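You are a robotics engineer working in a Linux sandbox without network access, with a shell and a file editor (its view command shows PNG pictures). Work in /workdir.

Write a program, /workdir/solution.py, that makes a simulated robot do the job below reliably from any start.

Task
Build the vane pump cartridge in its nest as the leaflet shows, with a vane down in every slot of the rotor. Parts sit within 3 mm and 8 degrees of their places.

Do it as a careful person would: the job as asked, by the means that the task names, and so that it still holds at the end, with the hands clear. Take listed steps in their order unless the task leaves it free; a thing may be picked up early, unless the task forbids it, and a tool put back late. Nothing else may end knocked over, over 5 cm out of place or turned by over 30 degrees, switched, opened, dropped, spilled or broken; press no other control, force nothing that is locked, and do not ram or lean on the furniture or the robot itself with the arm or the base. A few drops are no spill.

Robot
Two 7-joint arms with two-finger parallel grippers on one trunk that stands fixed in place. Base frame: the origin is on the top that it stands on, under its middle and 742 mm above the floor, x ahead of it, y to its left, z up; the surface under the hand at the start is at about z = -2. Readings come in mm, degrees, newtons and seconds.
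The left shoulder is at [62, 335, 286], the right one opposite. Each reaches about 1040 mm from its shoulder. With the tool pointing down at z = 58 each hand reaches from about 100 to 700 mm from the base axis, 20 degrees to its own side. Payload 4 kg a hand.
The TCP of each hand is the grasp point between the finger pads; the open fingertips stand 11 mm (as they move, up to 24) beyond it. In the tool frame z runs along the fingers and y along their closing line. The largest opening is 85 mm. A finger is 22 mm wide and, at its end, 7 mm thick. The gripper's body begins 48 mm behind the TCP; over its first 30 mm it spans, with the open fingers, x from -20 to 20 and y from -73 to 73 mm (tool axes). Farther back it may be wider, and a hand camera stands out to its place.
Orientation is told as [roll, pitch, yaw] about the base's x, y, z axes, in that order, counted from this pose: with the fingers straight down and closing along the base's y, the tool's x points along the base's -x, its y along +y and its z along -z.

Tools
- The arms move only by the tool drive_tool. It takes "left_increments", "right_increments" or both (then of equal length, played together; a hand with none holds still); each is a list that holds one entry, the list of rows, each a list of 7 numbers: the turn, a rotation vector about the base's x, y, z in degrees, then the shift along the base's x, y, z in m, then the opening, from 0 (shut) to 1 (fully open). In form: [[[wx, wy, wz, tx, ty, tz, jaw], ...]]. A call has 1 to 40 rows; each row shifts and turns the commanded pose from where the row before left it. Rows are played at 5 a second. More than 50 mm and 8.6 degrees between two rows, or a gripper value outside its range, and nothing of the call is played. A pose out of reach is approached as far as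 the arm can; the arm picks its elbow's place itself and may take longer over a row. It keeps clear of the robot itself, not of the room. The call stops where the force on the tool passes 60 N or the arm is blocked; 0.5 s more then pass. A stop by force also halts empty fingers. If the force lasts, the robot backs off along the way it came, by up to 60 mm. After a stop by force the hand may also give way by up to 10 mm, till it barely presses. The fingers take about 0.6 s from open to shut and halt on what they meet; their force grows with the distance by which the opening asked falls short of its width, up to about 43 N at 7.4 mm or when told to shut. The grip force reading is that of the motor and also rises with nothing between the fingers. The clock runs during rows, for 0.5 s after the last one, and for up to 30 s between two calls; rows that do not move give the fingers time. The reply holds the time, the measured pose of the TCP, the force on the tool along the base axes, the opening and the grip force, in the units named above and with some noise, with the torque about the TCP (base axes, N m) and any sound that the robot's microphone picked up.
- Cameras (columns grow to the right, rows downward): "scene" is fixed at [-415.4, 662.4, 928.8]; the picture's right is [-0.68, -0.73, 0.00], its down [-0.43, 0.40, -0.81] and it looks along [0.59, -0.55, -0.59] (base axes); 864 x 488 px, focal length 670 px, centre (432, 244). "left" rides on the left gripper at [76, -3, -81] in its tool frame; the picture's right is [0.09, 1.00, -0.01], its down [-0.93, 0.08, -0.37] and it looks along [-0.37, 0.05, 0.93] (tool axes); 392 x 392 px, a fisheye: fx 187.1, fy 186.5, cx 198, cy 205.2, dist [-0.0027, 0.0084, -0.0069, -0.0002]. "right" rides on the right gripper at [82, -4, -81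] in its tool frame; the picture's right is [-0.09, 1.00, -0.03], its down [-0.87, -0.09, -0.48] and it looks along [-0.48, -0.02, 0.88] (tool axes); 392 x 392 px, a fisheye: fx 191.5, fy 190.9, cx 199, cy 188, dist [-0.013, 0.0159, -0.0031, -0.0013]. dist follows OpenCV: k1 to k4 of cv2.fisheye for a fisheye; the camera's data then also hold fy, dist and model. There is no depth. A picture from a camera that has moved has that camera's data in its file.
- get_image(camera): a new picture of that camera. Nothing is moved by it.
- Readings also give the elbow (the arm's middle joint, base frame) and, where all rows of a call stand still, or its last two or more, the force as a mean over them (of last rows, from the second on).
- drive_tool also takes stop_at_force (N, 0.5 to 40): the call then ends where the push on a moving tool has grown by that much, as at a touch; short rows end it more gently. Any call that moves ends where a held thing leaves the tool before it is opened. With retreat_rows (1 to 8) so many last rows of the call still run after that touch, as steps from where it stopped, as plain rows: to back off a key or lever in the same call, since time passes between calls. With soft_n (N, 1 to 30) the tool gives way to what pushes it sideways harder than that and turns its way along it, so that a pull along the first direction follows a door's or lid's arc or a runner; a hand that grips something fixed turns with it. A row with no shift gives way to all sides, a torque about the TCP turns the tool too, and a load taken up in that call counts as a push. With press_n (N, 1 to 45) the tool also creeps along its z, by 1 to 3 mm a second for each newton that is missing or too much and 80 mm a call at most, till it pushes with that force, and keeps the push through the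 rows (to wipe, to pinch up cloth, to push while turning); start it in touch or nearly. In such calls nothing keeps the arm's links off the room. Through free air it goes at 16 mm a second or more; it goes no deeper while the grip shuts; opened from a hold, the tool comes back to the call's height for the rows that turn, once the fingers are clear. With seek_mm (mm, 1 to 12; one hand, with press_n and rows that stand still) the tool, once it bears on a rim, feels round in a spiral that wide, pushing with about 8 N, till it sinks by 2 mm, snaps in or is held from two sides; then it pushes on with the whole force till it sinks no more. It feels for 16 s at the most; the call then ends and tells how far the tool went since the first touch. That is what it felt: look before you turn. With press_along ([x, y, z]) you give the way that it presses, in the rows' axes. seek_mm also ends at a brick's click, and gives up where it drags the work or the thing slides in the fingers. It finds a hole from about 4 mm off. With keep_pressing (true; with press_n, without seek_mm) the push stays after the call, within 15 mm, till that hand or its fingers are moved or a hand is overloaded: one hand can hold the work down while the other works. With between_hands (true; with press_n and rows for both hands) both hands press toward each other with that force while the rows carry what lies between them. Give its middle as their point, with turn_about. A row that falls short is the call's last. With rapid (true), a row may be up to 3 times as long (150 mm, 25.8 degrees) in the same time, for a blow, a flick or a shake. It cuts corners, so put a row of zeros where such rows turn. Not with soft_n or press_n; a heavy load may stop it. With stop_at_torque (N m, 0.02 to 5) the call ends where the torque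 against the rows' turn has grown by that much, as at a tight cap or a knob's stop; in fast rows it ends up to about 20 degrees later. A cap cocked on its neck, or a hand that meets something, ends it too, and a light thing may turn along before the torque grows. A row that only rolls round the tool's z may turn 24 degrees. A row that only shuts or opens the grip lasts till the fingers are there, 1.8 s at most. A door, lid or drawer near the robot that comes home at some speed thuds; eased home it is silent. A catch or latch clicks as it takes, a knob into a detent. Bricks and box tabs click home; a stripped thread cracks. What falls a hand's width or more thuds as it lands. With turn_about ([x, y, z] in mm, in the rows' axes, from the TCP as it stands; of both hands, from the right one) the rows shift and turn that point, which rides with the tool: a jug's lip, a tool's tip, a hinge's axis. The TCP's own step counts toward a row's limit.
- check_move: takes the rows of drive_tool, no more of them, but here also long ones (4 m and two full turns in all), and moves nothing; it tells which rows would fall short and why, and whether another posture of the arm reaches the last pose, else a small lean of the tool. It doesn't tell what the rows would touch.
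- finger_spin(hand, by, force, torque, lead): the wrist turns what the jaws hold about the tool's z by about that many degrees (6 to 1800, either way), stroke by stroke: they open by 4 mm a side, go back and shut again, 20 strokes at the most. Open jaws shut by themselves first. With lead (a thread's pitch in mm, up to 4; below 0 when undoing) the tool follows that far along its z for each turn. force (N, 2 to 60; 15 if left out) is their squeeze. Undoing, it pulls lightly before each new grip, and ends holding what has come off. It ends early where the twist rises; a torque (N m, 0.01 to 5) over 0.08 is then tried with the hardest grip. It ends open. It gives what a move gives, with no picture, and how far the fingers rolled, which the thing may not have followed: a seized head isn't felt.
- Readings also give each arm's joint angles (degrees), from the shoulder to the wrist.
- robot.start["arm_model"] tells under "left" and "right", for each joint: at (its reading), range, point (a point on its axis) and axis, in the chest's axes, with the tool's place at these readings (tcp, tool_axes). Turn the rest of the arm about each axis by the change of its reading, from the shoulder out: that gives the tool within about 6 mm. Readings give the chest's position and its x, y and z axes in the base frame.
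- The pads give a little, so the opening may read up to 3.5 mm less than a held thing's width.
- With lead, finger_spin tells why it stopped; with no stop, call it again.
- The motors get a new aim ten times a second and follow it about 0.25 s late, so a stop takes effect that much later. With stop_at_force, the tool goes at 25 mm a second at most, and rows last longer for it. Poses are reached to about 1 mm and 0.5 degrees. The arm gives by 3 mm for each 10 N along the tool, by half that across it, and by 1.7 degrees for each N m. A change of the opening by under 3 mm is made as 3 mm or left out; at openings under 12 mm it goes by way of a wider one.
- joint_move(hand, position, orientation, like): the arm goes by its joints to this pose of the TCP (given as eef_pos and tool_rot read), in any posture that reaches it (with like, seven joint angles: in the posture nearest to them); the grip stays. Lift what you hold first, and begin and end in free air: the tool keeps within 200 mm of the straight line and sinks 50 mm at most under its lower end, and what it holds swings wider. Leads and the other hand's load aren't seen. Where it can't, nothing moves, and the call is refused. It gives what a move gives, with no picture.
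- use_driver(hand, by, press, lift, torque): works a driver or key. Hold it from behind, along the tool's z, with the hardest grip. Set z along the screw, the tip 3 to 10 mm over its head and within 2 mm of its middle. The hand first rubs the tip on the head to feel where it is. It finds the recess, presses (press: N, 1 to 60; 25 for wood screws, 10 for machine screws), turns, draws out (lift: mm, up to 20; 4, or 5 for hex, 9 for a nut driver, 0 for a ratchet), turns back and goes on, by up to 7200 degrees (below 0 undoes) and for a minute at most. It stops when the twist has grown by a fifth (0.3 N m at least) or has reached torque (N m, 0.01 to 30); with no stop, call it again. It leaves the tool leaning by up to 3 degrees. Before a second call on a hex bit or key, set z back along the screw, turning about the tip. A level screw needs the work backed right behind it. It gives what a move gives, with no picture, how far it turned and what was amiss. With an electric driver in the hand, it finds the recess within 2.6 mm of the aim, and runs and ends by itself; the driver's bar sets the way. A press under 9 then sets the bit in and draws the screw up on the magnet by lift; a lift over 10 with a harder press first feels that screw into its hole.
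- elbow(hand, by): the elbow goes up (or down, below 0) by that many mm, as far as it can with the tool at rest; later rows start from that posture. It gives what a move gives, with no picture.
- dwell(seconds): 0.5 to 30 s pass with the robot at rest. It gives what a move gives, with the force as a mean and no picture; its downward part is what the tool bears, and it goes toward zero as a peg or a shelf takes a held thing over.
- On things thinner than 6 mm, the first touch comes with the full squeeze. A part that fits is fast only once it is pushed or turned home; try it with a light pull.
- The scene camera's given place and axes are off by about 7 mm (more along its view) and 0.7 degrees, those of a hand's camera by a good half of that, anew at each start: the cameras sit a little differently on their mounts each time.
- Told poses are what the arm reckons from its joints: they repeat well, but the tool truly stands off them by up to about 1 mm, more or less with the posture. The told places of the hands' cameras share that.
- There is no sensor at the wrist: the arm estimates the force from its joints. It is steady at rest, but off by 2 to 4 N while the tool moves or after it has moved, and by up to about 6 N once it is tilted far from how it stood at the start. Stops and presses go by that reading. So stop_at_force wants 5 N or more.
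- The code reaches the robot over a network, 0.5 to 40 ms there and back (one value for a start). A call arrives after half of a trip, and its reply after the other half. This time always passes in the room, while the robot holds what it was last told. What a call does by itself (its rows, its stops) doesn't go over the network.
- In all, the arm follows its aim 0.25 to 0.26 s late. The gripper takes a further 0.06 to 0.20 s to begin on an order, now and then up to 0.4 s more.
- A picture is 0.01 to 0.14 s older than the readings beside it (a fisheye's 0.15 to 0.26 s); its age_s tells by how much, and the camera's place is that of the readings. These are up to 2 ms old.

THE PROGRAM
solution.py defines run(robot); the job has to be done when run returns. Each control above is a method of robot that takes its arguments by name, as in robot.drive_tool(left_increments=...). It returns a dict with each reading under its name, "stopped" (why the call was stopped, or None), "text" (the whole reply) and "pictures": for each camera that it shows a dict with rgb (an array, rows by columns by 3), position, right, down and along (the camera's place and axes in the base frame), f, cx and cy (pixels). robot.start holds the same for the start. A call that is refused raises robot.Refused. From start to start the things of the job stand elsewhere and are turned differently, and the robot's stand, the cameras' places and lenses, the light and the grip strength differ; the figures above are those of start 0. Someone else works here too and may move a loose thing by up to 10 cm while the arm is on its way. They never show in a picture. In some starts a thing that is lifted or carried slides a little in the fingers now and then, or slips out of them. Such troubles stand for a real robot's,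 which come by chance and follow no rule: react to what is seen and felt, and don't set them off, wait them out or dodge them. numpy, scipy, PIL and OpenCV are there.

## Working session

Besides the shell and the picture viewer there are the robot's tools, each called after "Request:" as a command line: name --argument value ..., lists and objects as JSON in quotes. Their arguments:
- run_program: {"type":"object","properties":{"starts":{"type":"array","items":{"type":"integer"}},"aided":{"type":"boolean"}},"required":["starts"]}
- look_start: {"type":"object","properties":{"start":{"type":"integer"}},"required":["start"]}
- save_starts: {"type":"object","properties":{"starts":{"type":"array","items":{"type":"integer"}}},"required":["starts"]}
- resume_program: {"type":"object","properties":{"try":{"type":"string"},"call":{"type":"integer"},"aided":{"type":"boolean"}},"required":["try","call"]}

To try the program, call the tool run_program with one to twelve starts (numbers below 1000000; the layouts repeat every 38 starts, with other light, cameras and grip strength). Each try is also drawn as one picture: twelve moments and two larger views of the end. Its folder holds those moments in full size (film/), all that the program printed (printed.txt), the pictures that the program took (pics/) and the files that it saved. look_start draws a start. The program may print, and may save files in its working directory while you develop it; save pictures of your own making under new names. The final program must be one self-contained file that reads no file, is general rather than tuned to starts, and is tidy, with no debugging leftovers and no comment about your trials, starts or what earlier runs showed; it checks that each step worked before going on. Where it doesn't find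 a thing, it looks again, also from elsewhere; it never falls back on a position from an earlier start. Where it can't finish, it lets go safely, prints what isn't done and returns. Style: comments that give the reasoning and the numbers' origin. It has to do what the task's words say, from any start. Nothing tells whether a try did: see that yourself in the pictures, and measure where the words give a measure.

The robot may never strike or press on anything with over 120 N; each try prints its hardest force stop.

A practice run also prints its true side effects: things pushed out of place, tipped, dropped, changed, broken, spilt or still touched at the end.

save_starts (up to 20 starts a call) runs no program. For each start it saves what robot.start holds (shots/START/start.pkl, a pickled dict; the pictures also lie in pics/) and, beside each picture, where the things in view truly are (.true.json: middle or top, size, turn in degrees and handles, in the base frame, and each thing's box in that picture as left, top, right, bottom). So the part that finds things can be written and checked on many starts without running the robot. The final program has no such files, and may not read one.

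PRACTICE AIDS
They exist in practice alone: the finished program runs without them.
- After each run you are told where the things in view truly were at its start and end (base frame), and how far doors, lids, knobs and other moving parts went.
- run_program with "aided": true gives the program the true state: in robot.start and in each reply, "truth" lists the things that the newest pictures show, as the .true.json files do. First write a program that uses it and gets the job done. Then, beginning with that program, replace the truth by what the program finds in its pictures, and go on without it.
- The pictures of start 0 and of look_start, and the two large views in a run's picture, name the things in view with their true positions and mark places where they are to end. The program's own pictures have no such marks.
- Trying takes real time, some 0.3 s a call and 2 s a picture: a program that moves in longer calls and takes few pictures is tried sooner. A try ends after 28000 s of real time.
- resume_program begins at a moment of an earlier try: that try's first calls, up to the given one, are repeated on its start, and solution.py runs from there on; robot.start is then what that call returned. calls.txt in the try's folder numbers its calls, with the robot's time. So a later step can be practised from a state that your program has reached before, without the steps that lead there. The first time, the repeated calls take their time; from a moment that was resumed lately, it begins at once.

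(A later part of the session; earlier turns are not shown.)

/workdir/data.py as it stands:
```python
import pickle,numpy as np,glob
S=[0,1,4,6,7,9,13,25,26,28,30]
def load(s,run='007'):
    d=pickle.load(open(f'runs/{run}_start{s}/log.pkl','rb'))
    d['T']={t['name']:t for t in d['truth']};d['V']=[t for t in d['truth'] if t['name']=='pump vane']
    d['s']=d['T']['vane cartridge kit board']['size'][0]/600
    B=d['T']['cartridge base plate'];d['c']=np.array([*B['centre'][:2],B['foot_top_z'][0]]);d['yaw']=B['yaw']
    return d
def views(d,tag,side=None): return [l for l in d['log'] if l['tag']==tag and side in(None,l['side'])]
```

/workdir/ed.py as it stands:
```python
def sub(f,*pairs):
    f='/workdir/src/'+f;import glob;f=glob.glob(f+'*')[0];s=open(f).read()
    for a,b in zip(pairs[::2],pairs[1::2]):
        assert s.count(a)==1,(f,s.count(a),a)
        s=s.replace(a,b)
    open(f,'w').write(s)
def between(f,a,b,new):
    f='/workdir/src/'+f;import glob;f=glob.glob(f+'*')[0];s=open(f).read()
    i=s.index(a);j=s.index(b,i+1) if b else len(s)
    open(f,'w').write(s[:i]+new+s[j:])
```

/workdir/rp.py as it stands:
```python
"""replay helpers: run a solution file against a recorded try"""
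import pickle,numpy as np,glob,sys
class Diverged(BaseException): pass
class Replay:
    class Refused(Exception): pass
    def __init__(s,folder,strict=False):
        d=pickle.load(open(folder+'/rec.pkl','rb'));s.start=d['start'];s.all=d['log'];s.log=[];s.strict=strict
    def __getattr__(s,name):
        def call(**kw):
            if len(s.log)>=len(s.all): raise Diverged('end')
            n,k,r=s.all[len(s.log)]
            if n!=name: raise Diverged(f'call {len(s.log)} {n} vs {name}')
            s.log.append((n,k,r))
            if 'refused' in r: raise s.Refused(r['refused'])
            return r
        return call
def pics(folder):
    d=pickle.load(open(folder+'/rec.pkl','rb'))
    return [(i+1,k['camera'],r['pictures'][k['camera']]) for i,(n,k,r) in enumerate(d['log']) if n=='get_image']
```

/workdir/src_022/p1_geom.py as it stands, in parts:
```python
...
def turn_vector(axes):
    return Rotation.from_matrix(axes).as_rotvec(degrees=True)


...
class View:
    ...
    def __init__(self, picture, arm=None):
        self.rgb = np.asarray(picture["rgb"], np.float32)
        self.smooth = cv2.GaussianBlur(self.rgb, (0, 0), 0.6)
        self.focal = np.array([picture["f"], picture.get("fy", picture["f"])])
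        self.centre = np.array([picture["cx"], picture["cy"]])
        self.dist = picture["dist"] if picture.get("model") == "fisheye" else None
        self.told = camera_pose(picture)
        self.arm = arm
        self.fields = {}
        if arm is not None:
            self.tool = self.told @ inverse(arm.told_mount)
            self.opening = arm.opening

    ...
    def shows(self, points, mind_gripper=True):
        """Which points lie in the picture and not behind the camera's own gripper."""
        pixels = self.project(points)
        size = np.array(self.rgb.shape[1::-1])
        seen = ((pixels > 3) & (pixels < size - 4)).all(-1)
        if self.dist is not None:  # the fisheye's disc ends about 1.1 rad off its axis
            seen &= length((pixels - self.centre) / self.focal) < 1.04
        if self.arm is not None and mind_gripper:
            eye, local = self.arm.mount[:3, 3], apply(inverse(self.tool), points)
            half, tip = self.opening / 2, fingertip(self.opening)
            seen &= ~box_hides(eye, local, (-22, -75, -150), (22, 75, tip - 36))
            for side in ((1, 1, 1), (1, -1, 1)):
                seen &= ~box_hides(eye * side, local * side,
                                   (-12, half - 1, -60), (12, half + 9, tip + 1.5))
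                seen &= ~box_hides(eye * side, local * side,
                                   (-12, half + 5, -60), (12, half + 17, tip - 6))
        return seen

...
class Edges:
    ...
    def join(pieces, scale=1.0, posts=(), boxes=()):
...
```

```bash
cd /workdir && cat ev.py; python ev.py 023; grep -v '  h \|    w ' runs/023_start118/notes.txt | cut -c1-260 | head -150
```

```text
"""short report of runs: python ev.py 013"""
import sys,glob,pickle,re,numpy as np
for f in sorted(glob.glob(f'runs/{sys.argv[1]}_start*'),key=lambda f:int(f.split('start')[1])):
    try: t=open(f+'/notes.txt').read();d=pickle.load(open(f+'/rec.pkl','rb'))
    except Exception as e: print(f,e);continue
    L=t.split('\n')
    print('==',f,len(d['log']),'calls','wiggles',sum('    w' in l for l in L),L[-2])
    for i,(n,k,r) in enumerate(d['log']):
        if r.get('stopped') or r.get('refused'): print('   [%d] stop:'%(i+1),r.get('stopped') or r.get('refused'))
        for l in r.get('text','').split('\n'):
            if re.search('sound|heard|thud|short',l): print('   [%d]'%(i+1),l[:150])
    for l in L:
        if re.search('SETBACK|Error|EVENT',l): print('  ',l[:170])
runs/023_start116 [Errno 2] No such file or directory: 'runs/023_start116/notes.txt'
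== runs/023_start118 617 calls wiggles 0 cpu 433
   [62] stop: stopped in row 7 (right hand): the force on the tool changed by as much as was asked; the commanded pose now lies on the row's line, as far along as the tool got
   [99] stop: stopped in row 7 (right hand): the force on the tool changed by as much as was asked; the commanded pose now lies on the row's line, as far along as the tool got
   [609] stop: stopped in row 7 (right hand): the force on the tool changed by as much as was asked; the commanded pose now lies on the row's line, as far along as the tool got
   [170] SETBACK TEST DROP
   [287] SETBACK TEST DROP
   [405] SETBACK TEST DROP
runs/023_start130 [Errno 2] No such file or directory: 'runs/023_start130/notes.txt'
runs/023_start131 [Errno 2] No such file or directory: 'runs/023_start131/notes.txt'
runs/023_start133 [Errno 2] No such file or directory: 'runs/023_start133/notes.txt'
runs/023_start139 [Errno 2] No such file or directory: 'runs/023_start139/notes.txt'
[4] nest 0.96 [313. -13.   8.   0.   0. -89.]
[14] calibrated left 0.82 1.0 [316.52 -12.28   8.94] -89.49 101.62
[26] calibrated right 0.87 1.0 [316.21 -12.14   9.3 ] -89.54 101.58
[28] spot [[(0.38, [362, 224])], [(0.42, [406, 59]), (0.16, [361, 223])], [(0.37, [409, 139])]]
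[32] spot [[(0.42, [361, 224])], [(0.14, [406, 59])], []]
[32] measured rotor [362.07 223.99   8.54  -0.18   1.27 104.73] 0.97
[32] grip right room 4.92 open 54.22 lean 0.0 [ 0.   0.  31.6]
[34] relook [362.26 224.45   8.34   0.     0.   104.79]
[37] picked 40.0 40.22 [0.22 0.11 0.15] [0.8 1.1 1.2]
[62] pressed [ 0.06 -0.03 -0.81] [-0.4 -0.3  0.4]
[68] nest? [-0.05 -0.4   0.    0.    0.   -0.01] 1.0
[68] seated? rotor [-0.45 -0.58 -0.98  0.12 -0.15 -0.35] 0.91
[72] spot [[(0.37, [406, 58])], []]
[72] measured cam ring [ 407.35   58.27    9.25   -0.02   -0.9  -113.07] 1.0
[72] grip right room 4.54 open 72.91 lean 0.0 [ 0.    0.   28.29]
[74] relook [ 407.18   58.59    8.85   -0.     -0.   -112.97]
[77] picked 58.8 58.91 [-0.12 -0.04  0.04] [0.  0.8 0.8]
[99] pressed [-0.31 -0.06 -0.3 ] [ 0.4  0.5 -1.9]
[105] nest? [-0.03 -0.18  0.    0.    0.    0.03] 1.0
[105] seated? cam ring [-0.32 -0.04 -0.02  0.5  -0.38 -0.  ] 1.0
[125] vanes [(3.41, 23, [245, -105, 12]), (2.77, 23, [112, 0, 12]), (2.68, 23, [157, -82, 12]), (2.57, 23, [157, 0, 11]), (2.52, 23, [111, -81, 12]), (2.51, 23, [202, 0, 11]), (2.22, 23, [203, -81, 12]), (1.62, 23, [250, 0, 13]), (1.2, 23, [28, -153, 13]), (1.
[133] vane stand [(2.15, 23, [318.7, -261.7, 22.1, -0.4, -1.2, 6.0])]
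[133] grip left room 5.64 open 18 lean 10.0 [-2.63  0.   29.03]
[139] vane stand [(2.61, 23, [213.0, -258.2, 21.6, 0.2, 1.6, -2.2])]
[139] grip left room 5.64 open 18 lean 10.0 [-2.63  0.   29.03]
[142] picked 2.8 2.64 [-0.13 -0.15  0.09] [ 0.5 -0.1 -0.2]
[146] nest? [0.09 0.13 0.   0.   0.   0.03] 1.0
[146] rotor [-0.32 -0.25  0.    0.    0.    0.17] slot 67.5
[158] nest? [-0.17 -0.09  0.    0.    0.    0.02] 1.0
[158] slots [-1.72  0.3  -1.41 -1.55 -1.38 -1.46 -1.55 -1.31]
[158] grip left room 5.64 open 18 lean 0.0 [-3.5   0.   29.11]
[164] vane stand [(2.47, 23, [317.7, -124.5, 22.1, -2.8, 0.3, 0.0]), (1.06, 23, [326.8, -127.9, 20.4, -10.7, 2.0, -6.3])]
[164] grip left room 5.64 open 18 lean 0.0 [-3.5   0.   29.11]
[167] picked 2.5 2.64 [-0.64 -0.29  0.34] [ 0.9  0.5 -0.4]
[170] SETBACK TEST DROP
[179] vanes [(2.74, 2, [69, 0, 1]), (1.15, 23, [92, -77, 10]), (0.98, 23, [156, -70, 11]), (0.89, 23, [164, -12, 11]), (0.84, 2, [-21, 13, 39])]
[181] nest? [ 0.19 -0.04  0.    0.    0.    0.03] 1.0
[181] slots [-1.66  0.29 -1.48 -1.43 -1.51 -1.45 -1.69 -1.5 ]
[181] grip left room 5.64 open 18 lean 0.0 [-3.5   0.   29.11]
[187] vane stand [(2.05, 23, [236.7, -170.1, 22.1, 4.3, 2.8, -6.8]), (0.79, 23, [246.4, -173.5, 22.8, -12.3, 2.8, -6.0])]
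[187] grip left room 5.52 open 24 lean 0.0 [-3.5   0.   29.11]
[190] picked 2.8 2.64 [0.3  0.77 0.34] [1.6 0.4 0.9]
[194] nest? [0.45 0.04 0.   0.   0.   0.02] 1.0
[194] rotor [ 0.24 -0.44  0.    0.    0.   -0.46] slot 22.5
[204] nest? [-0.12  0.01  0.    0.    0.    0.01] 1.0
[204] slots [ 0.24  0.3  -1.27 -1.44 -1.59 -1.57 -1.52 -1.44]
[204] grip left room 5.64 open 18 lean 0.0 [-3.5   0.   29.11]
[210] vane stand [(2.47, 23, [318.0, -170.5, 22.5, -1.6, -0.2, -3.0])]
[210] grip left room 5.64 open 18 lean 0.0 [ 3.5   0.   29.11]
[213] picked 2.8 2.64 [0.15 0.49 0.04] [1.4 0.5 0.6]
[217] nest? [-0.23 -0.18  0.    0.    0.    0.04] 1.0
[217] rotor [-0.36 -0.7   0.    0.    0.   -0.59] slot -22.5
[227] nest? [ 0.4  -0.14  0.    0.    0.    0.04] 1.0
[227] slots [ 0.1   0.11 -1.2   0.22 -1.46 -1.32 -1.31 -1.25]
[227] grip left room 5.64 open 18 lean 0.0 [-3.5   0.   29.11]
[233] vane stand [(2.44, 23, [236.5, -125.1, 22.4, -1.0, -0.1, -1.3])]
[233] grip left room 5.64 open 18 lean 0.0 [-3.5   0.   29.11]
[236] picked 2.5 2.64 [ 0.01 -0.04 -0.06] [0.7 0.3 1. ]
[240] nest? [-0.03 -0.32  0.    0.    0.   -0.06] 1.0
[240] rotor [ 0.02 -0.53  0.    0.    0.   -0.9 ] slot 112.5
[252] nest? [-0.14 -0.27  0.    0.    0.    0.05] 1.0
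[252] slots [ 0.3   0.29  0.29  0.28 -1.5  -1.34 -1.42 -1.59]
[252] grip left room 5.64 open 18 lean 0.0 [-3.5   0.   29.11]
[258] vane stand [(2.72, 23, [318.6, -216.6, 22.3, -2.4, -0.4, -3.7])]
[258] grip left room 5.64 open 18 lean 0.0 [-3.5   0.   29.11]
[261] picked 2.8 2.64 [-0.26  0.02  0.14] [0.2 1.2 0.1]
[265] nest? [0.25 0.03 0.   0.   0.   0.06] 1.0
[265] rotor [-0.06 -0.19  0.    0.    0.   -0.11] slot -22.5
[275] nest? [-0.07  0.09  0.    0.    0.    0.04] 1.0
[275] slots [ 0.18  0.26  0.32  0.32 -1.44 -1.55 -1.41  0.19]
[275] grip left room 5.64 open 18 lean 10.0 [ 4.37  0.   29.03]
[281] vane stand [(2.51, 23, [237.2, -217.0, 22.1, -3.2, 0.7, -1.0]), (1.09, 23, [246.8, -220.4, 21.6, -13.7, 1.8, -5.9])]
[281] grip left room 5.64 open 18 lean 10.0 [ 4.37  0.   29.03]
[284] picked 2.8 2.64 [ 0.53  0.23 -0.22] [1.  0.  1.5]
[287] SETBACK TEST DROP
[296] vanes [(1.99, 2, [214, -73, 8]), (1.61, 23, [202, -2, 2]), (1.08, 23, [156, -8, 12]), (1.03, 23, [249, -17, 12]), (0.93, 23, [112, -80, 10])]
[298] nest? [0.13 0.04 0.   0.   0.   0.01] 1.0
[298] slots [ 0.25  0.28  0.25  0.23 -1.5  -1.43 -1.48  0.24]
[298] grip left room 5.64 open 18 lean 0.0 [ 3.5   0.   29.11]
[304] vane stand [(2.05, 23, [319.2, -261.9, 22.2, -1.4, -2.3, -2.3])]
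[304] grip left room 5.64 open 18 lean 0.0 [ 3.5   0.   29.11]
[307] picked 2.8 2.64 [-0.    0.76  0.44] [1.2 0.2 0. ]
[311] nest? [0.15 0.08 0.   0.   0.   0.01] 1.0
[311] rotor [ 0.07 -0.14  0.    0.    0.    0.11] slot 22.5
[321] nest? [-0.06  0.17  0.    0.    0.    0.07] 1.0
[321] slots [ 0.27  0.27  0.26  0.25  0.3  -1.58 -1.7   0.29]
[329] vane stray [(2.74, 2, [318.0, -82.2, 10.4, 0.0, 0.0, 85.0]), (0.18, 2, [307.8, -81.6, 10.8, -0.0, -0.0, -94.6])]
[329] grip left room 4.11 open 19.31 lean 12.0 [-4.86  0.   24.24]
[337] picked 10.5 10.31 [1.47 0.07 0.32] [ 0.  -0.1  2.4]
[357] vane stray [(2.77, 2, [347.3, 231.2, 10.2, 0.0, 0.0, 55.6]), (0.0, 10, [355.3, 225.1, 10.3, -58.1, -45.5, 34.9])]
[357] grip left room 4.12 open 19.31 lean 55.0 [-5.33  0.   30.08]
[369] picked 10.5 10.31 [ 0.03  1.2  -1.21] [ 1.4 -1.4  5.1]
[371] elbow [182.1  15.  538.1] -161.39 [-0.51  0.87 -0.55]
[389] grip left room 5.64 open 18 lean 0.0 [ 3.5   0.   29.11]
[399] vane stand [(2.75, 23, [320.4, 170.2, 21.4, -1.0, 1.4, -35.5])]
[399] grip left room 5.64 open 18 lean 0.0 [ 3.5   0.   29.11]
[402] picked 2.8 2.64 [0.69 0.82 0.24] [0.9 0.1 0.9]
[405] SETBACK TEST DROP
[414] vanes [(2.7, 2, [-20, -59, 1]), (1.44, 23, [6, -6, 53]), (1.01, 2, [43, 17, 14]), (0.79, 2, [30, -165, -1]), (0.69, 23, [-43, -155, 11])]
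[416] nest? [-0.16  0.07  0.    0.    0.   -0.01] 1.0
[416] slots [ 0.27  0.3   0.3   0.23  0.3  -1.42 -1.51  0.32]
[421] elbow [181.   38.  563.1] 160.88 [-0.03 -0.51 -0.1 ]
[425] vane stray [(1.95, 2, [245.1, -227.5, 18.0, 0.0, 0.0, -41.1])]
[425] grip right room 4.12 open 19.31 lean 55.0 [-5.33  0.   30.08]
[440] picked 10.5 10.31 [ 0.28 -0.24 -0.57] [-0.4 -1.7  1.6]
[458] grip right room 5.64 open 18 lean 0.0 [ 3.5  0.  29.1]
[468] vane stand [(3.12, 23, [213.5, -42.0, 21.0, 0.6, 0.0, -9.9]), (0.67, 23, [224.1, -43.9, 20.6, -4.0, -0.4, -1.7])]
[468] grip right room 5.64 open 18 lean 0.0 [ 3.5  0.  29.1]
[471] picked 2.8 2.64 [-0.11  0.29 -0.31] [-0.1  0.6  0.8]
[475] nest? [-0.23  0.25  0.    0.    0.    0.  ] 1.0
[475] rotor [ 0.1   0.59  0.    0.    0.   -0.75] slot 112.5
[487] nest? [-0.35  0.11  0.    0.    0.    0.05] 1.0
[487] slots [ 0.29  0.29  0.26  0.14  0.22 -1.63  0.22  0.29]
[495] vane stray [(2.68, 2, [256.5, 7.6, 10.2, 0.0, 0.0, 68.3])]
[495] grip right room 1.8 open 28.97 lean 12.0 [ 9.33  0.   22.96]
[503] picked 24.0 23.97 [ 0.24  0.09 -0.13] [-0.4  0.   3.9]
[523] vane stray [(2.72, 2, [378.5, -224.7, 10.6, 0.0, 0.0, 68.2])]
[523] grip right room 4.12 open 19.31 lean 55.0 [-5.34  0.   30.07]
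[528] elbow [ 266.9 -147.   603. ] 213.56 [ 0.    0.13 -0.11]
[537] picked 10.5 10.31 [-0.37  0.02 -0.33] [1.5 2.3 6.7]
[556] grip right room 5.64 open 18 lean 0.0 [ 3.5  0.  29.1]
[557] elbow [ 345.  -144.   533.2] -126.56 [-0.12 -0.37  0.09]
[567] vane stand [(3.08, 23, [293.7, 110.9, 21.2, -1.6, -1.1, 68.4]), (0.82, 23, [289.8, 100.7, 20.5, -0.7, -1.7, 71.4])]
[567] grip right room 5.64 open 18 lean 0.0 [ 3.5  0.  29.1]
[570] picked 2.8 2.64 [-0.15  0.21 -0.31] [1.2 0.3 0.2]
[574] nest? [-0.21  0.41  0.    0.    0.    0.04] 1.0
[574] rotor [ 0.13  0.37  0.    0.    0.   -1.67] slot 67.5
[587] nest? [-0.03  0.39  0.    0.    0.    0.  ] 1.0
[587] slots [0.21 0.21 0.27 0.32 0.24 0.15 0.32 0.29]
[591] spot [[(0.37, [411, 139])]]
[591] measured top port plate [410.82 139.43   8.87   0.27   0.18 155.26] 0.99
[591] grip right room 5.17 open 41.43 lean 0.0 [ 0.    0.   38.97]
[593] relook [410.97 139.52   9.02   0.     0.   155.28]
[596] picked 28.5 27.43 [-0.02  0.37  0.3 ] [0.7 0.3 0.2]
[609] pressed [ 0.3  -0.35 -0.21] [ 0.1  0.7 -1.8]
[615] nest? [ 0.08 -0.04  0.    0.    0.    0.01] 1.0
[615] seated? top port plate [-0.21 -0.38 -0.43  0.05 -0.75 -0.02] 0.92
cpu 433
```

```bash
cd /workdir && for d in runs/023_*; do echo $d $(ls $d/pics | wc -l) $(ls -l --time-style=full-iso $d/solution.py | awk '{print $7}') $(ls -lt --time-style=full-iso $d/pics | sed -n 2p | awk '{print $7,$9}') $(ls -ltr --time-style=full-iso $d/pics | sed -n 2p | awk '{print $7,$9}'); cat $d/printed.txt; done; ls -l --time-style=full-iso runs/023_start118; dmesg 2>/dev/null | tail -5
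```

```text
runs/023_start116 222 14:03:15.554002499 00:00:00.000000000 000_left.json 00:00:00.000000000 395_left.png
Setback: TEST DROP.
Setback: the vane does not go into its slot.
Setback: TEST DROP.
Setback: TEST DROP.
Setback: it sticks where it stands.
runs/023_start118 286 14:02:58.632055818 00:00:00.000000000 000_left.json 00:00:00.000000000 668_right.png
Setback: TEST DROP.
Setback: TEST DROP.
Setback: TEST DROP.
The cartridge is built.
runs/023_start130 252 14:03:13.466412924 00:00:00.000000000 000_left.json 00:00:00.000000000 449_left.png
Setback: the vane does not go into its slot.
Setback: TEST DROP.
Setback: the left arm was stopped: stopped in row 4 (left hand): the held thing left the tool; the commanded pose is now the measured one.
Setback: TEST DROP.
Setback: TEST DROP.
runs/023_start131 220 14:02:59.057681592 00:00:00.000000000 000_left.json 00:00:00.000000000 401_left.png
Setback: TEST DROP.
Setback: TEST DROP.
Setback: the left arm does not get there.
Setback: the slot is not free.
Setback: TEST DROP.
Setback: the slot is not free.
Setback: the slot is not free.
Setback: the slot is not free.
Setback: the left arm does not get there.
runs/023_start133 270 14:03:00.610668300 00:00:00.000000000 000_left.json 00:00:00.000000000 476_left.png
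Setback: the fingers did not close on it.
Setback: TEST DROP.
Setback: TEST DROP.
Setback: no vane is there.
Setback: TEST DROP.
runs/023_start139 234 14:02:58.208155298 00:00:00.000000000 000_left.json 00:00:00.000000000 492_left.png
Setback: TEST DROP.
Setback: TEST DROP.
Setback: TEST DROP.
total 69160
-rw-r--r-- 1 agent agent    13851 1970-01-01 00:00:00.000000000 +0000 calls.txt
drwxr-xr-x 2 agent agent     4096 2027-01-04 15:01:04.892282734 +0000 film
-rw-r--r-- 1 agent agent  1417251 1970-01-01 00:00:00.000000000 +0000 film.png
-rw-r--r-- 1 agent agent    15192 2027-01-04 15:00:36.426451557 +0000 notes.txt
drwxr-xr-x 2 agent agent    12288 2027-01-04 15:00:31.268281505 +0000 pics
-rw-r--r-- 1 agent agent       84 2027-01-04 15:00:36.372281692 +0000 printed.txt
-rw-r--r-- 1 agent agent 69245744 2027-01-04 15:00:36.420281693 +0000 rec.pkl
-rw-r--r-- 1 agent agent    97410 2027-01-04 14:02:58.632055818 +0000 solution.py
```

```bash
cd /workdir && for d in runs/01[2-7]_*; do echo $d $(ls $d/pics 2>/dev/null| wc -l) $(ls -l --time-style=full-iso $d/solution.py | awk '{print $7}' | cut -c1-8) $(ls -lt --time-style=full-iso $d/pics 2>/dev/null| sed -n 2p | awk '{print $7}'| cut -c1-8) $(test -f $d/notes.txt && tail -1 $d/notes.txt) $(du -m $d/rec.pkl 2>/dev/null| cut -f1); done; ps aux | head -20
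```

```text
runs/012_start0 174 10:11:04 00:00:00 cpu 14 41
runs/013_start39 168 10:22:01 00:00:00 cpu 13 40
runs/013_start44 176 10:21:32 00:00:00 cpu 12 41
runs/013_start45 174 10:21:59 00:00:00 cpu 13 41
runs/013_start47 180 10:21:28 00:00:00 cpu 13 42
runs/013_start51 188 10:22:02 00:00:00 cpu 17 44
runs/013_start63 174 10:21:26 00:00:00 cpu 13 41
runs/013_start64 174 10:22:06 00:00:00 cpu 13 41
runs/013_start66 174 10:21:27 00:00:00 cpu 13 41
runs/014_start90 228 10:53:04 00:00:00 cpu 29 53
runs/014_start91 96 10:53:04 00:00:00 cpu 12 23
runs/015_start100 224 11:05:18 00:00:00 cpu 189 52
runs/015_start106 144 11:04:14 00:00:00
runs/015_start108 138 11:04:31 00:00:00
runs/015_start77 184 11:04:15 00:00:00
runs/015_start82 182 11:05:09 00:00:00
runs/015_start87 128 11:05:10 00:00:00
runs/015_start88 164 11:04:46 00:00:00
runs/015_start89 158 11:05:17 00:00:00
runs/015_start91 680 11:03:58 00:00:00 cpu 267 154
runs/015_start92 184 11:04:10 00:00:00 cpu 178 43
runs/015_start93 242 11:04:39 00:00:00 cpu 176 56
runs/015_start96 200 11:04:44 00:00:00 cpu 175 47
runs/016_start100 230 11:58:47 00:00:00 cpu 23 53
runs/016_start114 242 11:59:17 00:00:00 cpu 23 56
runs/016_start117 250 11:59:18 00:00:00 cpu 23 57
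runs/016_start120 224 11:58:59 00:00:00 cpu 22 52
runs/016_start123 218 11:58:56 00:00:00 cpu 22 50
runs/016_start93 250 11:58:47 00:00:00 cpu 23 58
runs/017_start116 426 12:47:14 00:00:00 cpu 145 98
runs/017_start118 216 12:47:43 00:00:00 cpu 63 50
runs/017_start130 248 12:47:14 00:00:00 cpu 69 57
runs/017_start131 278 12:47:14 00:00:00 cpu 94 64
runs/017_start133 390 12:47:14 00:00:00 cpu 118 89
runs/017_start139 232 12:47:41 00:00:00 cpu 68 54
USER       PID %CPU %MEM    VSZ   RSS TTY      STAT START   TIME COMMAND
root         1  0.6  0.3  66092 14032 ?        S<Ll 09:14   2:07 /process_api --firecracker-init --addr 0.0.0.0:2024 --max-ws-buffer-size 32768 --block-local-connections --log-vsock-port 5002 --control-vsock-port 5001 --listen-vsock-port 2024 --tcp-readiness-only --auth-required
root         2  0.0  0.0      0     0 ?        S    09:14   0:00 [kthreadd]
root         3  0.0  0.0      0     0 ?        S    09:14   0:00 [pool_workqueue_release]
root         4  0.0  0.0      0     0 ?        I<   09:14   0:00 [kworker/R-rcu_gp]
root         5  0.0  0.0      0     0 ?        I<   09:14   0:00 [kworker/R-sync_wq]
root         6  0.0  0.0      0     0 ?        I<   09:14   0:00 [kworker/R-kvfree_rcu_reclaim]
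root         7  0.0  0.0      0     0 ?        I<   09:14   0:00 [kworker/R-slub_flushwq]
root         8  0.0  0.0      0     0 ?        I<   09:14   0:00 [kworker/R-netns]
root        10  0.0  0.0      0     0 ?        I<   09:14   0:00 [kworker/0:0H-kblockd]
root        13  0.0  0.0      0     0 ?        I<   09:14   0:00 [kworker/R-mm_percpu_wq]
root        14  0.0  0.0      0     0 ?        S    09:14   0:00 [ksoftirqd/0]
root        15  0.0  0.0      0     0 ?        I    09:14   0:06 [rcu_preempt]
root        16  0.0  0.0      0     0 ?        S    09:14   0:00 [rcu_exp_par_gp_kthread_worker/0]
root        17  0.0  0.0      0     0 ?        S    09:14   0:00 [rcu_exp_gp_kthread_worker]
root        18  0.0  0.0      0     0 ?        S    09:14   0:00 [migration/0]
root        19  0.0  0.0      0     0 ?        I<   09:14   0:00 [kworker/R-vmap_drain]
root        20  0.0  0.0      0     0 ?        I<   09:14   0:00 [kworker/R-vmap_drain_helpers]
root        21  0.0  0.0      0     0 ?        S    09:14   0:00 [cpuhp/0]
root        22  0.0  0.0      0     0 ?        S    09:14   0:00 [cpuhp/1]
```

```bash
cd /workdir && cat > rec.py <<'EOF'

# ---- dev recorder
import pickle as _pk, traceback as _tb, time as _tm, resource as _rs
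_run = run
class _Rec:
    def __init__(s, robot):
        s._r = robot; s.start = robot.start; s.Refused = robot.Refused; s.log = []
    def __getattr__(s, name):
        f = getattr(s._r, name)
        def call(**kw):
            try:
                r = f(**kw)
            except s.Refused as e:
                s.log.append((name, kw, {'refused': str(e)})); raise
            s.log.append((name, kw, r)); return r
        return call
def note(*a):
    with open('notes.txt', 'a') as f:
        f.write('[%d] ' % len(_REC.log) + ' '.join(str(np.round(x, 2)) if isinstance(x, (np.ndarray, float, np.floating)) else str(x) for x in a) + '\n')
def run(robot):
    global _REC
    _REC = _Rec(robot); np.set_printoptions(suppress=True, linewidth=200)
    try:
        _run(_REC)
    except Exception:
        note(_tb.format_exc()); print('EXC', _tb.format_exc()[-600:])
    finally:
        _pk.dump(dict(start=robot.start, log=_REC.log), open('rec.pkl', 'wb'))
        open('notes.txt', 'a').write('cpu %.0f mem %d\n' % (_tm.process_time(), _rs.getrusage(_rs.RUSAGE_SELF).ru_maxrss // 1024))
def show(T): return np.r_[T[:3,3],turn_vector(T[:3,:3])]
def keep(tag,**kw): pass
EOF
python - <<'EOF'
from ed import *
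sub('p1','''        self.rgb = np.asarray(picture["rgb"], np.float32)
        self.smooth = cv2.GaussianBlur(self.rgb, (0, 0), 0.6)''','''        self.smooth = cv2.GaussianBlur(np.asarray(picture["rgb"], np.float32), (0, 0), 0.6)''',
'self.rgb.shape[1::-1]','self.smooth.shape[1::-1]')
EOF
grep -n "\.rgb" src/*.py dev.py | head; sed -i '/^ *keep(/d; /v0 = arm.look()  #DEV/d; /^    arm.look()  #DEV/d' src/p*.py; grep -n "DEV" src/*.py; cat dev.py; cat rs.py; cat t_c.py; rm -f runs/00*/rec.pkl runs/015*/rec.pkl
```

```text
dev.py:25:    im=np.clip(cv2.warpAffine(view.rgb,M,(n,n),flags=cv2.INTER_CUBIC),0,255).astype(np.uint8)
dev.py:38:    return np.clip(cv2.warpAffine(view.rgb,M,(n,n),flags=cv2.INTER_CUBIC),0,255).astype(np.uint8)
src/p5_arm.py:86:        self.force = np.array(reply[self.side + "_wrist_force"])  #DEV
import glob,sys
from data import *;from mont import *
for f in sorted(glob.glob('/workdir/src/p*.py')): exec(compile(open(f).read(),f,'exec'))
class FakeArm: pass
def mkviews(d):
    arms={}
    for l in d['log']:
        k=l['side']
        if k not in arms:
            a=arms[k]=FakeArm();a.side=k
            st=d['start'];Rr=Rotation.from_euler('xyz',st[k+'_tool_rot'],degrees=True).as_matrix()@np.diag([-1.,1,-1])
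            a.told_mount=inverse(pose(st[k+'_eef_pos'],Rr))@camera_pose(st['pictures'][k]);a.mount=a.told_mount.copy()
        arms[k].opening=l['open'];l['v']=View(l['pic'],arms[k])
    d['arms']=arms
    return d
def V(d,tag,side=None): return [l['v'] for l in views(d,tag,side)]
def overlay(view,items,zoom=4,half=None,mind=True,size=None):
    px=[]
    for e,T in items:
        i,p,n=visible_samples(view,e,T,mind);px.append(p)
    allp=np.concatenate([view.project(apply(T,e.points)) for e,T in items])
    c=(allp.min(0)+allp.max(0))/2;h=half or (np.ptp(allp,axis=0).max()/2+8)
    if size: zoom=size/(2*h)
    n=int(2*h*zoom);M=np.array([[zoom,0,-(c[0]-h)*zoom],[0,zoom,-(c[1]-h)*zoom]])
    im=np.clip(cv2.warpAffine(view.rgb,M,(n,n),flags=cv2.INTER_CUBIC),0,255).astype(np.uint8)
    for p,col in zip(px,[(255,0,0),(0,255,0),(255,0,255),(0,255,255)]*9):
        for q in p: cv2.circle(im,tuple(np.round((M[:,:2]@q+M[:,2])*16).astype(int)),16,col,-1,cv2.LINE_AA,4)
    return im

def calibrated(s):
    d=mkviews(load(s))
    for k,a in d['arms'].items():
        a.mount,a.nest,a.scale=pickle.load(open('/workdir/cal2.pkl','rb'))[(s,k)]
    return d
def crop(view,point,half=24,zoom=3):
    c=view.project(np.asarray(point,float));n=2*half*zoom
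    M=np.array([[zoom,0,-(c[0]-half)*zoom],[0,zoom,-(c[1]-half)*zoom]],float)
    return np.clip(cv2.warpAffine(view.rgb,M,(n,n),flags=cv2.INTER_CUBIC),0,255).astype(np.uint8)
def label(im,t):
    im=np.ascontiguousarray(im);cv2.putText(im,str(t),(2,11),0,.38,(255,0,0));return im
np.set_printoptions(suppress=True,linewidth=200,precision=2)
def _unconv(x):
    if isinstance(x,list): return [_unconv(y) for y in x]
    if isinstance(x,dict) and 'isview' in x:
        a=FakeArm();a.told_mount=x['told_mount'];a.mount=x['mount'];a.opening=x['opening'];a.side=x['side'];T=x['told']
        return View(dict(rgb=x['rgb'],f=x['focal'][0],fy=x['focal'][1],cx=x['centre'][0],cy=x['centre'][1],dist=x['dist'],model='fisheye',position=T[:3,3],right=T[:3,0],down=T[:3,1],along=T[:3,2]),a)
    return x
def kept(runs,tag):
    for r in runs.split(','):
        for f in sorted(glob.glob(f'/workdir/runs/{r}*/keep.pkl')):
            for k in pickle.load(open(f,'rb')):
                if k['tag']==tag: yield {a:_unconv(b) for a,b in k.items()}
def nearest_truth(k,name,p):
    T=[t for t in k['truth'] if t['name']==name]
    return min(T,key=lambda t:length(np.subtract(t['centre'],p))) if T else None
LAST=[]
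def note(*a): LAST[:]=a
def keep(*a,**k): pass
def show(T): return np.r_[T[:3,3],turn_vector(T[:3,:3])]
"""python rs.py 017_start130 218 [extra.py ...] : build a solution.py that goes on from that call of that try"""
import sys,glob,pickle,base64,numpy as np
from rp import *
f='runs/'+sys.argv[1];N=int(sys.argv[2])
import os
cache=f'{f}/state{N}.pkl'
if not os.path.exists(cache):
    g={};exec(compile(open(f+'/solution.py').read(),'sol','exec'),g)
    R=g['_REC']=Replay(f);off=g.get('_OFFSET',0);R.all=R.all[:N-off]
    B=[];init=g['Bench'].__init__
    def ini(s,r): B.append(s);init(s,r)
    g['Bench'].__init__=ini
    cur=[0]
    for i,st in enumerate(list(g['STEPS'])):
        def put(b,w,i=i,p=st[1]): cur[0]=i;return p(b,w)
        g['STEPS'][i]=(st[0],put)+st[2:]
    try: g['_run'](R)
    except Diverged as e: print(repr(e))
    b=B[0]
    S=dict(step=cur[0]+11-len(g['STEPS']),arm=b.arm.side,nest=b.nest,scale=b.scale,lying={p.name:v for p,v in b.lying.items()},vanes=[(v.merit,v.size[2],v.place) for v in b.vanes],
       empty=b.empty,surveys=b.surveys,lost=b.lost,load=b.load and (b.load.part and b.load.part.name,)+tuple(b.load[1:]),
       arms={a.side:dict(told_mount=a.told_mount,mount=a.mount,nest=a.nest,scale=a.scale,aim=a.aim,jaw=a.jaw) for a in b.arms})
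    pickle.dump(S,open(cache,'wb'))
S=pickle.load(open(cache,'rb'))
print('step',S['step'],'arm',S['arm'],'lost',S['lost'],'load',bool(S['load']),[(int(v[1]),v[2][:3,3].round().tolist()) for v in S['vanes']])
code=''.join(open(p).read() for p in sorted(glob.glob('src/p*.py')))+f'''
import pickle as _p, base64 as _b
_OFFSET={N}
_S=_p.loads(_b.b64decode({base64.b64encode(pickle.dumps(S))!r}))
STEPS=STEPS[_S['step']:]
_ai=Arm.__init__
def _ai2(a,robot,side):
    robot.start['pictures']=dict(robot.start.get('pictures') or {{}})
    robot.start['pictures'].setdefault(side,dict(right=[1.,0,0],down=[0,1.,0],along=[0,0,1.],position=[0,0,0]));_ai(a,robot,side)
Arm.__init__=_ai2
def get_ready(bench):
    P={{p.name:p for p in PARTS}}
    bench.arms=[a for a in bench.arms if a.side in _S['arms']]
    for a in bench.arms:
        a.__dict__.update(_S['arms'][a.side])
        if a.side==_S['arm']: bench.arm=a
    for k in 'nest scale empty surveys lost'.split(): setattr(bench,k,_S[k])
    bench.lying={{P[n]:v for n,v in _S['lying'].items()}}
    bench.vanes=[Vane(m,next(s for s in (VANE,FLAT,ON_EDGE) if s[2]==z),p) for m,z,p in _S['vanes']]
    if _S['load']: bench.load=Load(P.get(_S['load'][0]),*_S['load'][1:])
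    return True
'''+''.join(open(p).read() for p in sys.argv[3:])+open('rec.py').read()
open('solution.py','w').write(code)
import runpy;runpy.run_path('solution.py')
from dev import *
import sys
d=pickle.load(open(f'runs/{sys.argv[1]}/rec.pkl','rb'))
for i in range(int(sys.argv[2])-1,int(sys.argv[3])):
    n,k,r=d['log'][i]
    side='left' if 'left_increments' in k or k.get('hand')=='left' or k.get('camera')=='left' else 'right'
    if n=='get_image': print(i+1,n,side);continue
    if 'refused' in r: print(i+1,n,r);continue
    rows=k.get(side+'_increments')
    print(i+1,n[:5],side[0],len(rows[0]) if rows else '',np.array(r[side+'_eef_pos']),np.array(r[side+'_tool_rot']),'el',np.array(r[side+'_elbow']).round(),'J',np.array(r[side+'_joint angles']).round(),'F',np.array(r[side+'_wrist_force']).round(),'o',r[side+'_opening'],r['stopped'] or '')
```

```bash
cd /workdir && sed -i 's/view\.rgb/view.smooth/g' dev.py && cat src/p*.py e7.py rec.py > solution.py && python -c "import runpy;runpy.run_path('solution.py')"
```

```text
(no output)
```

Request:
run_program --starts '[116,130,131,133,139]' --aided true

```text
start 116: the program ran to its end; ended at 1850 s after 1402 calls; force stops 0; side effects: none; picture: runs/024_start116/film.png
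truly, at the start (base frame, mm): slotted rotor middle [205.0, 56.0, 21.0], turned -6.0 degrees; cam ring middle [362.0, 48.0, 21.0], turned 129.0 degrees; pump vane middle [200.0, -101.0, 21.0], turned 175.0 degrees; pump vane middle [214.0, -139.0, 21.0], turned 169.0 degrees; pump vane middle [192.0, -186.0, 21.0], turned -1.0 degrees; pump vane middle [188.0, -229.0, 21.0], turned -6.0 degrees; pump vane middle [276.0, -108.0, 21.0], turned 175.0 degrees; pump vane middle [272.0, -151.0, 21.0], turned -10.0 degrees; pump vane middle [268.0, -193.0, 21.0], turned 175.0 degrees; pump vane middle [264.0, -236.0, 21.0], turned 175.0 degrees; top port plate middle [360.0, 196.0, 21.0], turned 83.0 degrees; vane cartridge leaflet middle [540.0, 78.0, 131.0], turned -96.0 degrees; cartridge base plate middle [286.0, -4.0, 36.0], turned -95.0 degrees; vane cartridge kit board middle [243.0, 0.0, 9.0], turned -95.0 degrees; blue works t-shirt middle [640.0, -262.0, 37.0], its own corners (two of the hem, then the upper outer ends) [[573.0, -376.0, 0.0], [613.0, -303.0, 0.0], [705.0, -287.0, -1.0], [506.0, -317.0, -1.0]], the middle of its top edge [673.0, -145.0, 0.0], 14% lying open
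truly, at the end (base frame, mm): slotted rotor middle [286.0, -4.0, 36.0], turned -4.0 degrees; cam ring middle [286.0, -4.0, 36.0], turned -95.0 degrees; pump vane middle [196.0, 91.0, 11.0], turned 165.0 degrees; pump vane middle [282.0, 9.0, 36.0], turned -71.0 degrees; pump vane middle [298.0, -10.0, 36.0], turned -26.0 degrees; pump vane middle [238.0, 174.0, 11.0], turned 157.0 degrees; pump vane middle [293.0, 9.0, 36.0], turned 63.0 degrees; pump vane middle [290.0, -18.0, 36.0], turned -72.0 degrees; pump vane middle [280.0, -17.0, 36.0], turned 63.0 degrees; pump vane middle [299.0, 0.0, 36.0], turned -162.0 degrees; top port plate middle [360.0, 196.0, 21.0], turned 83.0 degrees; grey tray middle [628.0, 567.0, 180.0], turned -95.0 degrees; blue works t-shirt middle [640.0, -262.0, 37.0], its own corners (two of the hem, then the upper outer ends) [[573.0, -376.0, 0.0], [613.0, -303.0, 0.0], [705.0, -287.0, -1.0], [506.0, -317.0, -1.0]], the middle of its top edge [673.0, -145.0, 0.0], 14% lying open
Setback: TEST DROP.
Setback: the left arm was stopped: stopped in row 18 (left hand): the held thing left the tool; the commanded pose is now the measured one.
Setback: TEST DROP.
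Setback: TEST DROP.
Setback: the left arm does not get there.
Setback: no vane is there.
Setback: the left arm was stopped: stopped in row 12 (left hand): the held thing left the tool; the commanded pose is now the measured one.
Setback: the left arm does not get there.
Setback: the left arm was stopped: stopped in row 6 (left hand): the held thing left the tool; the commanded pose is now the measured one.
Setback: the left arm was stopped: stopped in row 2 (left hand): the held thing left the tool; the commanded pose is now the measured one.
Setback: the left arm does not get there.
Setback: no vane is there.
Setback: the left arm does not get there.
Setback: the left arm was stopped: stopped in row 15 (left hand): the held thing left the tool; the commanded pose is now the measured one.
Setback: the vane's pose remains in doubt.
Setback: the fingers met something on their way down.
Setback: the fingers met something on their way down.
Setback: the fingers met something on their way down.
Setback: the fingers met something on their way down.
Setback: the fingers met something on their way down.
Setback: the fingers met something on their way down.
Setback: the fingers met something on their way down.
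Setback: the fingers met something on their way down.
Not done: vane 7, vane 8, the top port plate.

start 130: the program ran to its end; ended at 1754 s after 1298 calls; force stops 0; side effects: none; picture: runs/024_start130/film.png
truly, at the start (base frame, mm): slotted rotor middle [163.0, 230.0, 14.0], turned -135.0 degrees; cam ring middle [263.0, 223.0, 14.0], turned 172.0 degrees; pump vane middle [212.0, -112.0, 13.0], turned 3.0 degrees; pump vane middle [198.0, -145.0, 13.0], turned -10.0 degrees; pump vane middle [201.0, -200.0, 13.0], turned 14.0 degrees; pump vane middle [225.0, -237.0, 13.0], turned -172.0 degrees; pump vane middle [286.0, -104.0, 13.0], turned -174.0 degrees; pump vane middle [273.0, -142.0, 13.0], turned -180.0 degrees; pump vane middle [278.0, -211.0, 13.0], turned 178.0 degrees; pump vane middle [280.0, -243.0, 13.0], turned -159.0 degrees; top port plate middle [409.0, -65.0, 3.0], turned -94.0 degrees; vane cartridge leaflet middle [574.0, 199.0, 124.0], turned -84.0 degrees; cartridge base plate middle [276.0, -2.0, 29.0], turned -84.0 degrees; vane cartridge kit board middle [234.0, -6.0, 2.0], turned -84.0 degrees; blue works t-shirt middle [675.0, -185.0, 30.0], its own corners (two of the hem, then the upper outer ends) [[632.0, -310.0, -7.0], [656.0, -232.0, -7.0], [743.0, -198.0, -8.0], [554.0, -266.0, -8.0]], the middle of its top edge [685.0, -64.0, -7.0], 14% lying open
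truly, at the end (base frame, mm): cam ring middle [281.0, -3.0, 29.0], turned -83.0 degrees; top port plate middle [281.0, -3.0, 51.0], turned -83.0 degrees; grey tray middle [492.0, 652.0, 174.0], turned -106.0 degrees; vane cartridge leaflet middle [574.0, 199.0, 124.0], turned -84.0 degrees
Setback: the rotor is no longer where it was.
Setback: the right arm was stopped: stopped in row 7 (right hand): the held thing left the tool; the commanded pose is now the measured one.
Setback: the left arm was stopped: stopped in row 4 (left hand): the held thing left the tool; the commanded pose is now the measured one.
Setback: the left arm was stopped: stopped in row 4 (left hand): the held thing left the tool; the commanded pose is now the measured one.
Setback: TEST DROP.
Setback: TEST DROP.
Setback: TEST DROP.
Setback: the fingers did not close on it.
Setback: no vane is there.
Setback: no vane is there.
Setback: no vane is there.
Setback: no vane is there.
Setback: no vane is there.
Setback: no loose vane is to be seen.
The cartridge is built.

start 131: the program ran to its end; ended at 1045 s after 780 calls; force stops 0; side effects: none; picture: runs/024_start131/film.png
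truly, at the start (base frame, mm): slotted rotor middle [735.0, -238.0, 22.0], turned -169.0 degrees; cam ring middle [654.0, -171.0, 22.0], turned 162.0 degrees; top port plate middle [613.0, -97.0, 22.0], turned -140.0 degrees; vane cartridge leaflet middle [394.0, -147.0, 133.0], turned 104.0 degrees; cartridge base plate middle [685.0, 30.0, 37.0], turned 94.0 degrees; vane cartridge kit board middle [726.0, 33.0, 10.0], turned 94.0 degrees
truly, at the end (base frame, mm): cam ring middle [684.0, 30.0, 37.0], turned -86.0 degrees; top port plate middle [684.0, 30.0, 60.0], turned -86.0 degrees; grey tray middle [435.0, -617.0, 182.0], turned 38.0 degrees; 46 mm guide ring middle [238.0, -526.0, 167.0], turned 94.0 degrees; 42 mm wiper ring middle [244.0, -606.0, 164.0], turned 94.0 degrees; 36 mm rod seal middle [251.0, -686.0, 164.0], turned 94.0 degrees; vane cartridge leaflet middle [394.0, -147.0, 133.0], turned 104.0 degrees; 46 mm guide ring middle [103.0, -535.0, 167.0], turned 108.0 degrees; blue works t-shirt middle [290.0, 223.0, 39.0], its own corners (two of the hem, then the upper outer ends) [[337.0, 347.0, 1.0], [310.0, 269.0, 2.0], [222.0, 238.0, 1.0], [413.0, 301.0, 1.0]], the middle of its top edge [278.0, 103.0, 2.0], 14% lying open
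Setback: the cam ring is no longer where it was.
Setback: TEST DROP.
Setback: TEST DROP.
Setback: the left arm does not get there.
Setback: TEST DROP.
Setback: the left arm was stopped: stopped in row 4 (left hand): the held thing left the tool; the commanded pose is now the measured one.
Setback: the right arm was stopped: stopped in row 2 (right hand): the held thing left the tool; the commanded pose is now the measured one.
The cartridge is built.

start 133: the program ran to its end; ended at 1024 s after 775 calls; force stops 0; side effects: none; picture: runs/024_start133/film.png
truly, at the start (base frame, mm): slotted rotor middle [221.0, 119.0, 23.0], turned 148.0 degrees; cam ring middle [410.0, 9.0, 24.0], turned -27.0 degrees; pump vane middle [251.0, -89.0, 23.0], turned 5.0 degrees; pump vane middle [253.0, -137.0, 23.0], turned 2.0 degrees; pump vane middle [255.0, -184.0, 23.0], turned 2.0 degrees; pump vane middle [257.0, -232.0, 23.0], turned 2.0 degrees; pump vane middle [336.0, -86.0, 23.0], turned 2.0 degrees; pump vane middle [337.0, -134.0, 23.0], turned 2.0 degrees; pump vane middle [339.0, -180.0, 23.0], turned 2.0 degrees; pump vane middle [341.0, -229.0, 23.0], turned 2.0 degrees; top port plate middle [389.0, 160.0, 24.0], turned 17.0 degrees; vane cartridge leaflet middle [602.0, 199.0, 131.0], turned -80.0 degrees; cartridge base plate middle [332.0, 31.0, 40.0], turned -88.0 degrees; vane cartridge kit board middle [284.0, 29.0, 10.0], turned -88.0 degrees; blue works t-shirt middle [713.0, -179.0, 37.0], its own corners (two of the hem, then the upper outer ends) [[661.0, -301.0, 0.0], [691.0, -224.0, 0.0], [780.0, -196.0, -1.0], [587.0, -251.0, -1.0]], the middle of its top edge [730.0, -59.0, 0.0], 14% lying open
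truly, at the end (base frame, mm): cam ring middle [332.0, 31.0, 40.0], turned 92.0 degrees; top port plate middle [332.0, 31.0, 66.0], turned -88.0 degrees; grey tray middle [591.0, 641.0, 181.0], turned -88.0 degrees; vane cartridge leaflet middle [602.0, 199.0, 131.0], turned -80.0 degrees
Setback: the right arm was stopped: stopped in row 5 (right hand): the held thing left the tool; the commanded pose is now the measured one.
Setback: the right arm was stopped: stopped in row 2 (right hand): the held thing left the tool; the commanded pose is now the measured one.
Setback: TEST DROP.
Setback: the left arm was stopped: stopped in row 20 (left hand): the held thing left the tool; the commanded pose is now the measured one.
Setback: TEST DROP.
Setback: the left arm was stopped: stopped in row 13 (left hand): the held thing left the tool; the commanded pose is now the measured one.
Setback: TEST DROP.
The cartridge is built.

start 139: the program ran to its end; ended at 786 s after 614 calls; force stops 0; side effects: none; picture: runs/024_start139/film.png
truly, at the start (base frame, mm): slotted rotor middle [322.0, 278.0, 15.0], turned -154.0 degrees; cam ring middle [439.0, 166.0, 15.0], turned -127.0 degrees; pump vane middle [285.0, -105.0, 14.0], turned 178.0 degrees; pump vane middle [244.0, -156.0, 14.0], turned -176.0 degrees; pump vane middle [261.0, -196.0, 14.0], turned 178.0 degrees; pump vane middle [282.0, -228.0, 14.0], turned 174.0 degrees; pump vane middle [343.0, -112.0, 14.0], turned 0.0 degrees; pump vane middle [359.0, -154.0, 14.0], turned 167.0 degrees; pump vane middle [317.0, -219.0, 14.0], turned -172.0 degrees; pump vane middle [316.0, -237.0, 14.0], turned 180.0 degrees; top port plate middle [439.0, 52.0, 15.0], turned 119.0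 degrees; vane cartridge leaflet middle [639.0, 144.0, 124.0], turned -87.0 degrees; cartridge base plate middle [347.0, -6.0, 30.0], turned -92.0 degrees; vane cartridge kit board middle [304.0, -4.0, 2.0], turned -92.0 degrees; blue works t-shirt middle [714.0, -245.0, 30.0], its own corners (two of the hem, then the upper outer ends) [[653.0, -362.0, -7.0], [689.0, -288.0, -7.0], [780.0, -267.0, -8.0], [583.0, -307.0, -8.0]], the middle of its top edge [741.0, -126.0, -7.0], 14% lying open
truly, at the end (base frame, mm): cam ring middle [348.0, -5.0, 30.0], turned -92.0 degrees; top port plate middle [347.0, -6.0, 53.0], turned 88.0 degrees; grey tray middle [659.0, 582.0, 175.0], turned -92.0 degrees; 46 mm guide ring middle [855.0, 493.0, 159.0], turned 88.0 degrees; vane cartridge leaflet middle [639.0, 144.0, 124.0], turned -87.0 degrees
Setback: TEST DROP.
Setback: TEST DROP.
Setback: TEST DROP.
The cartridge is built.
```

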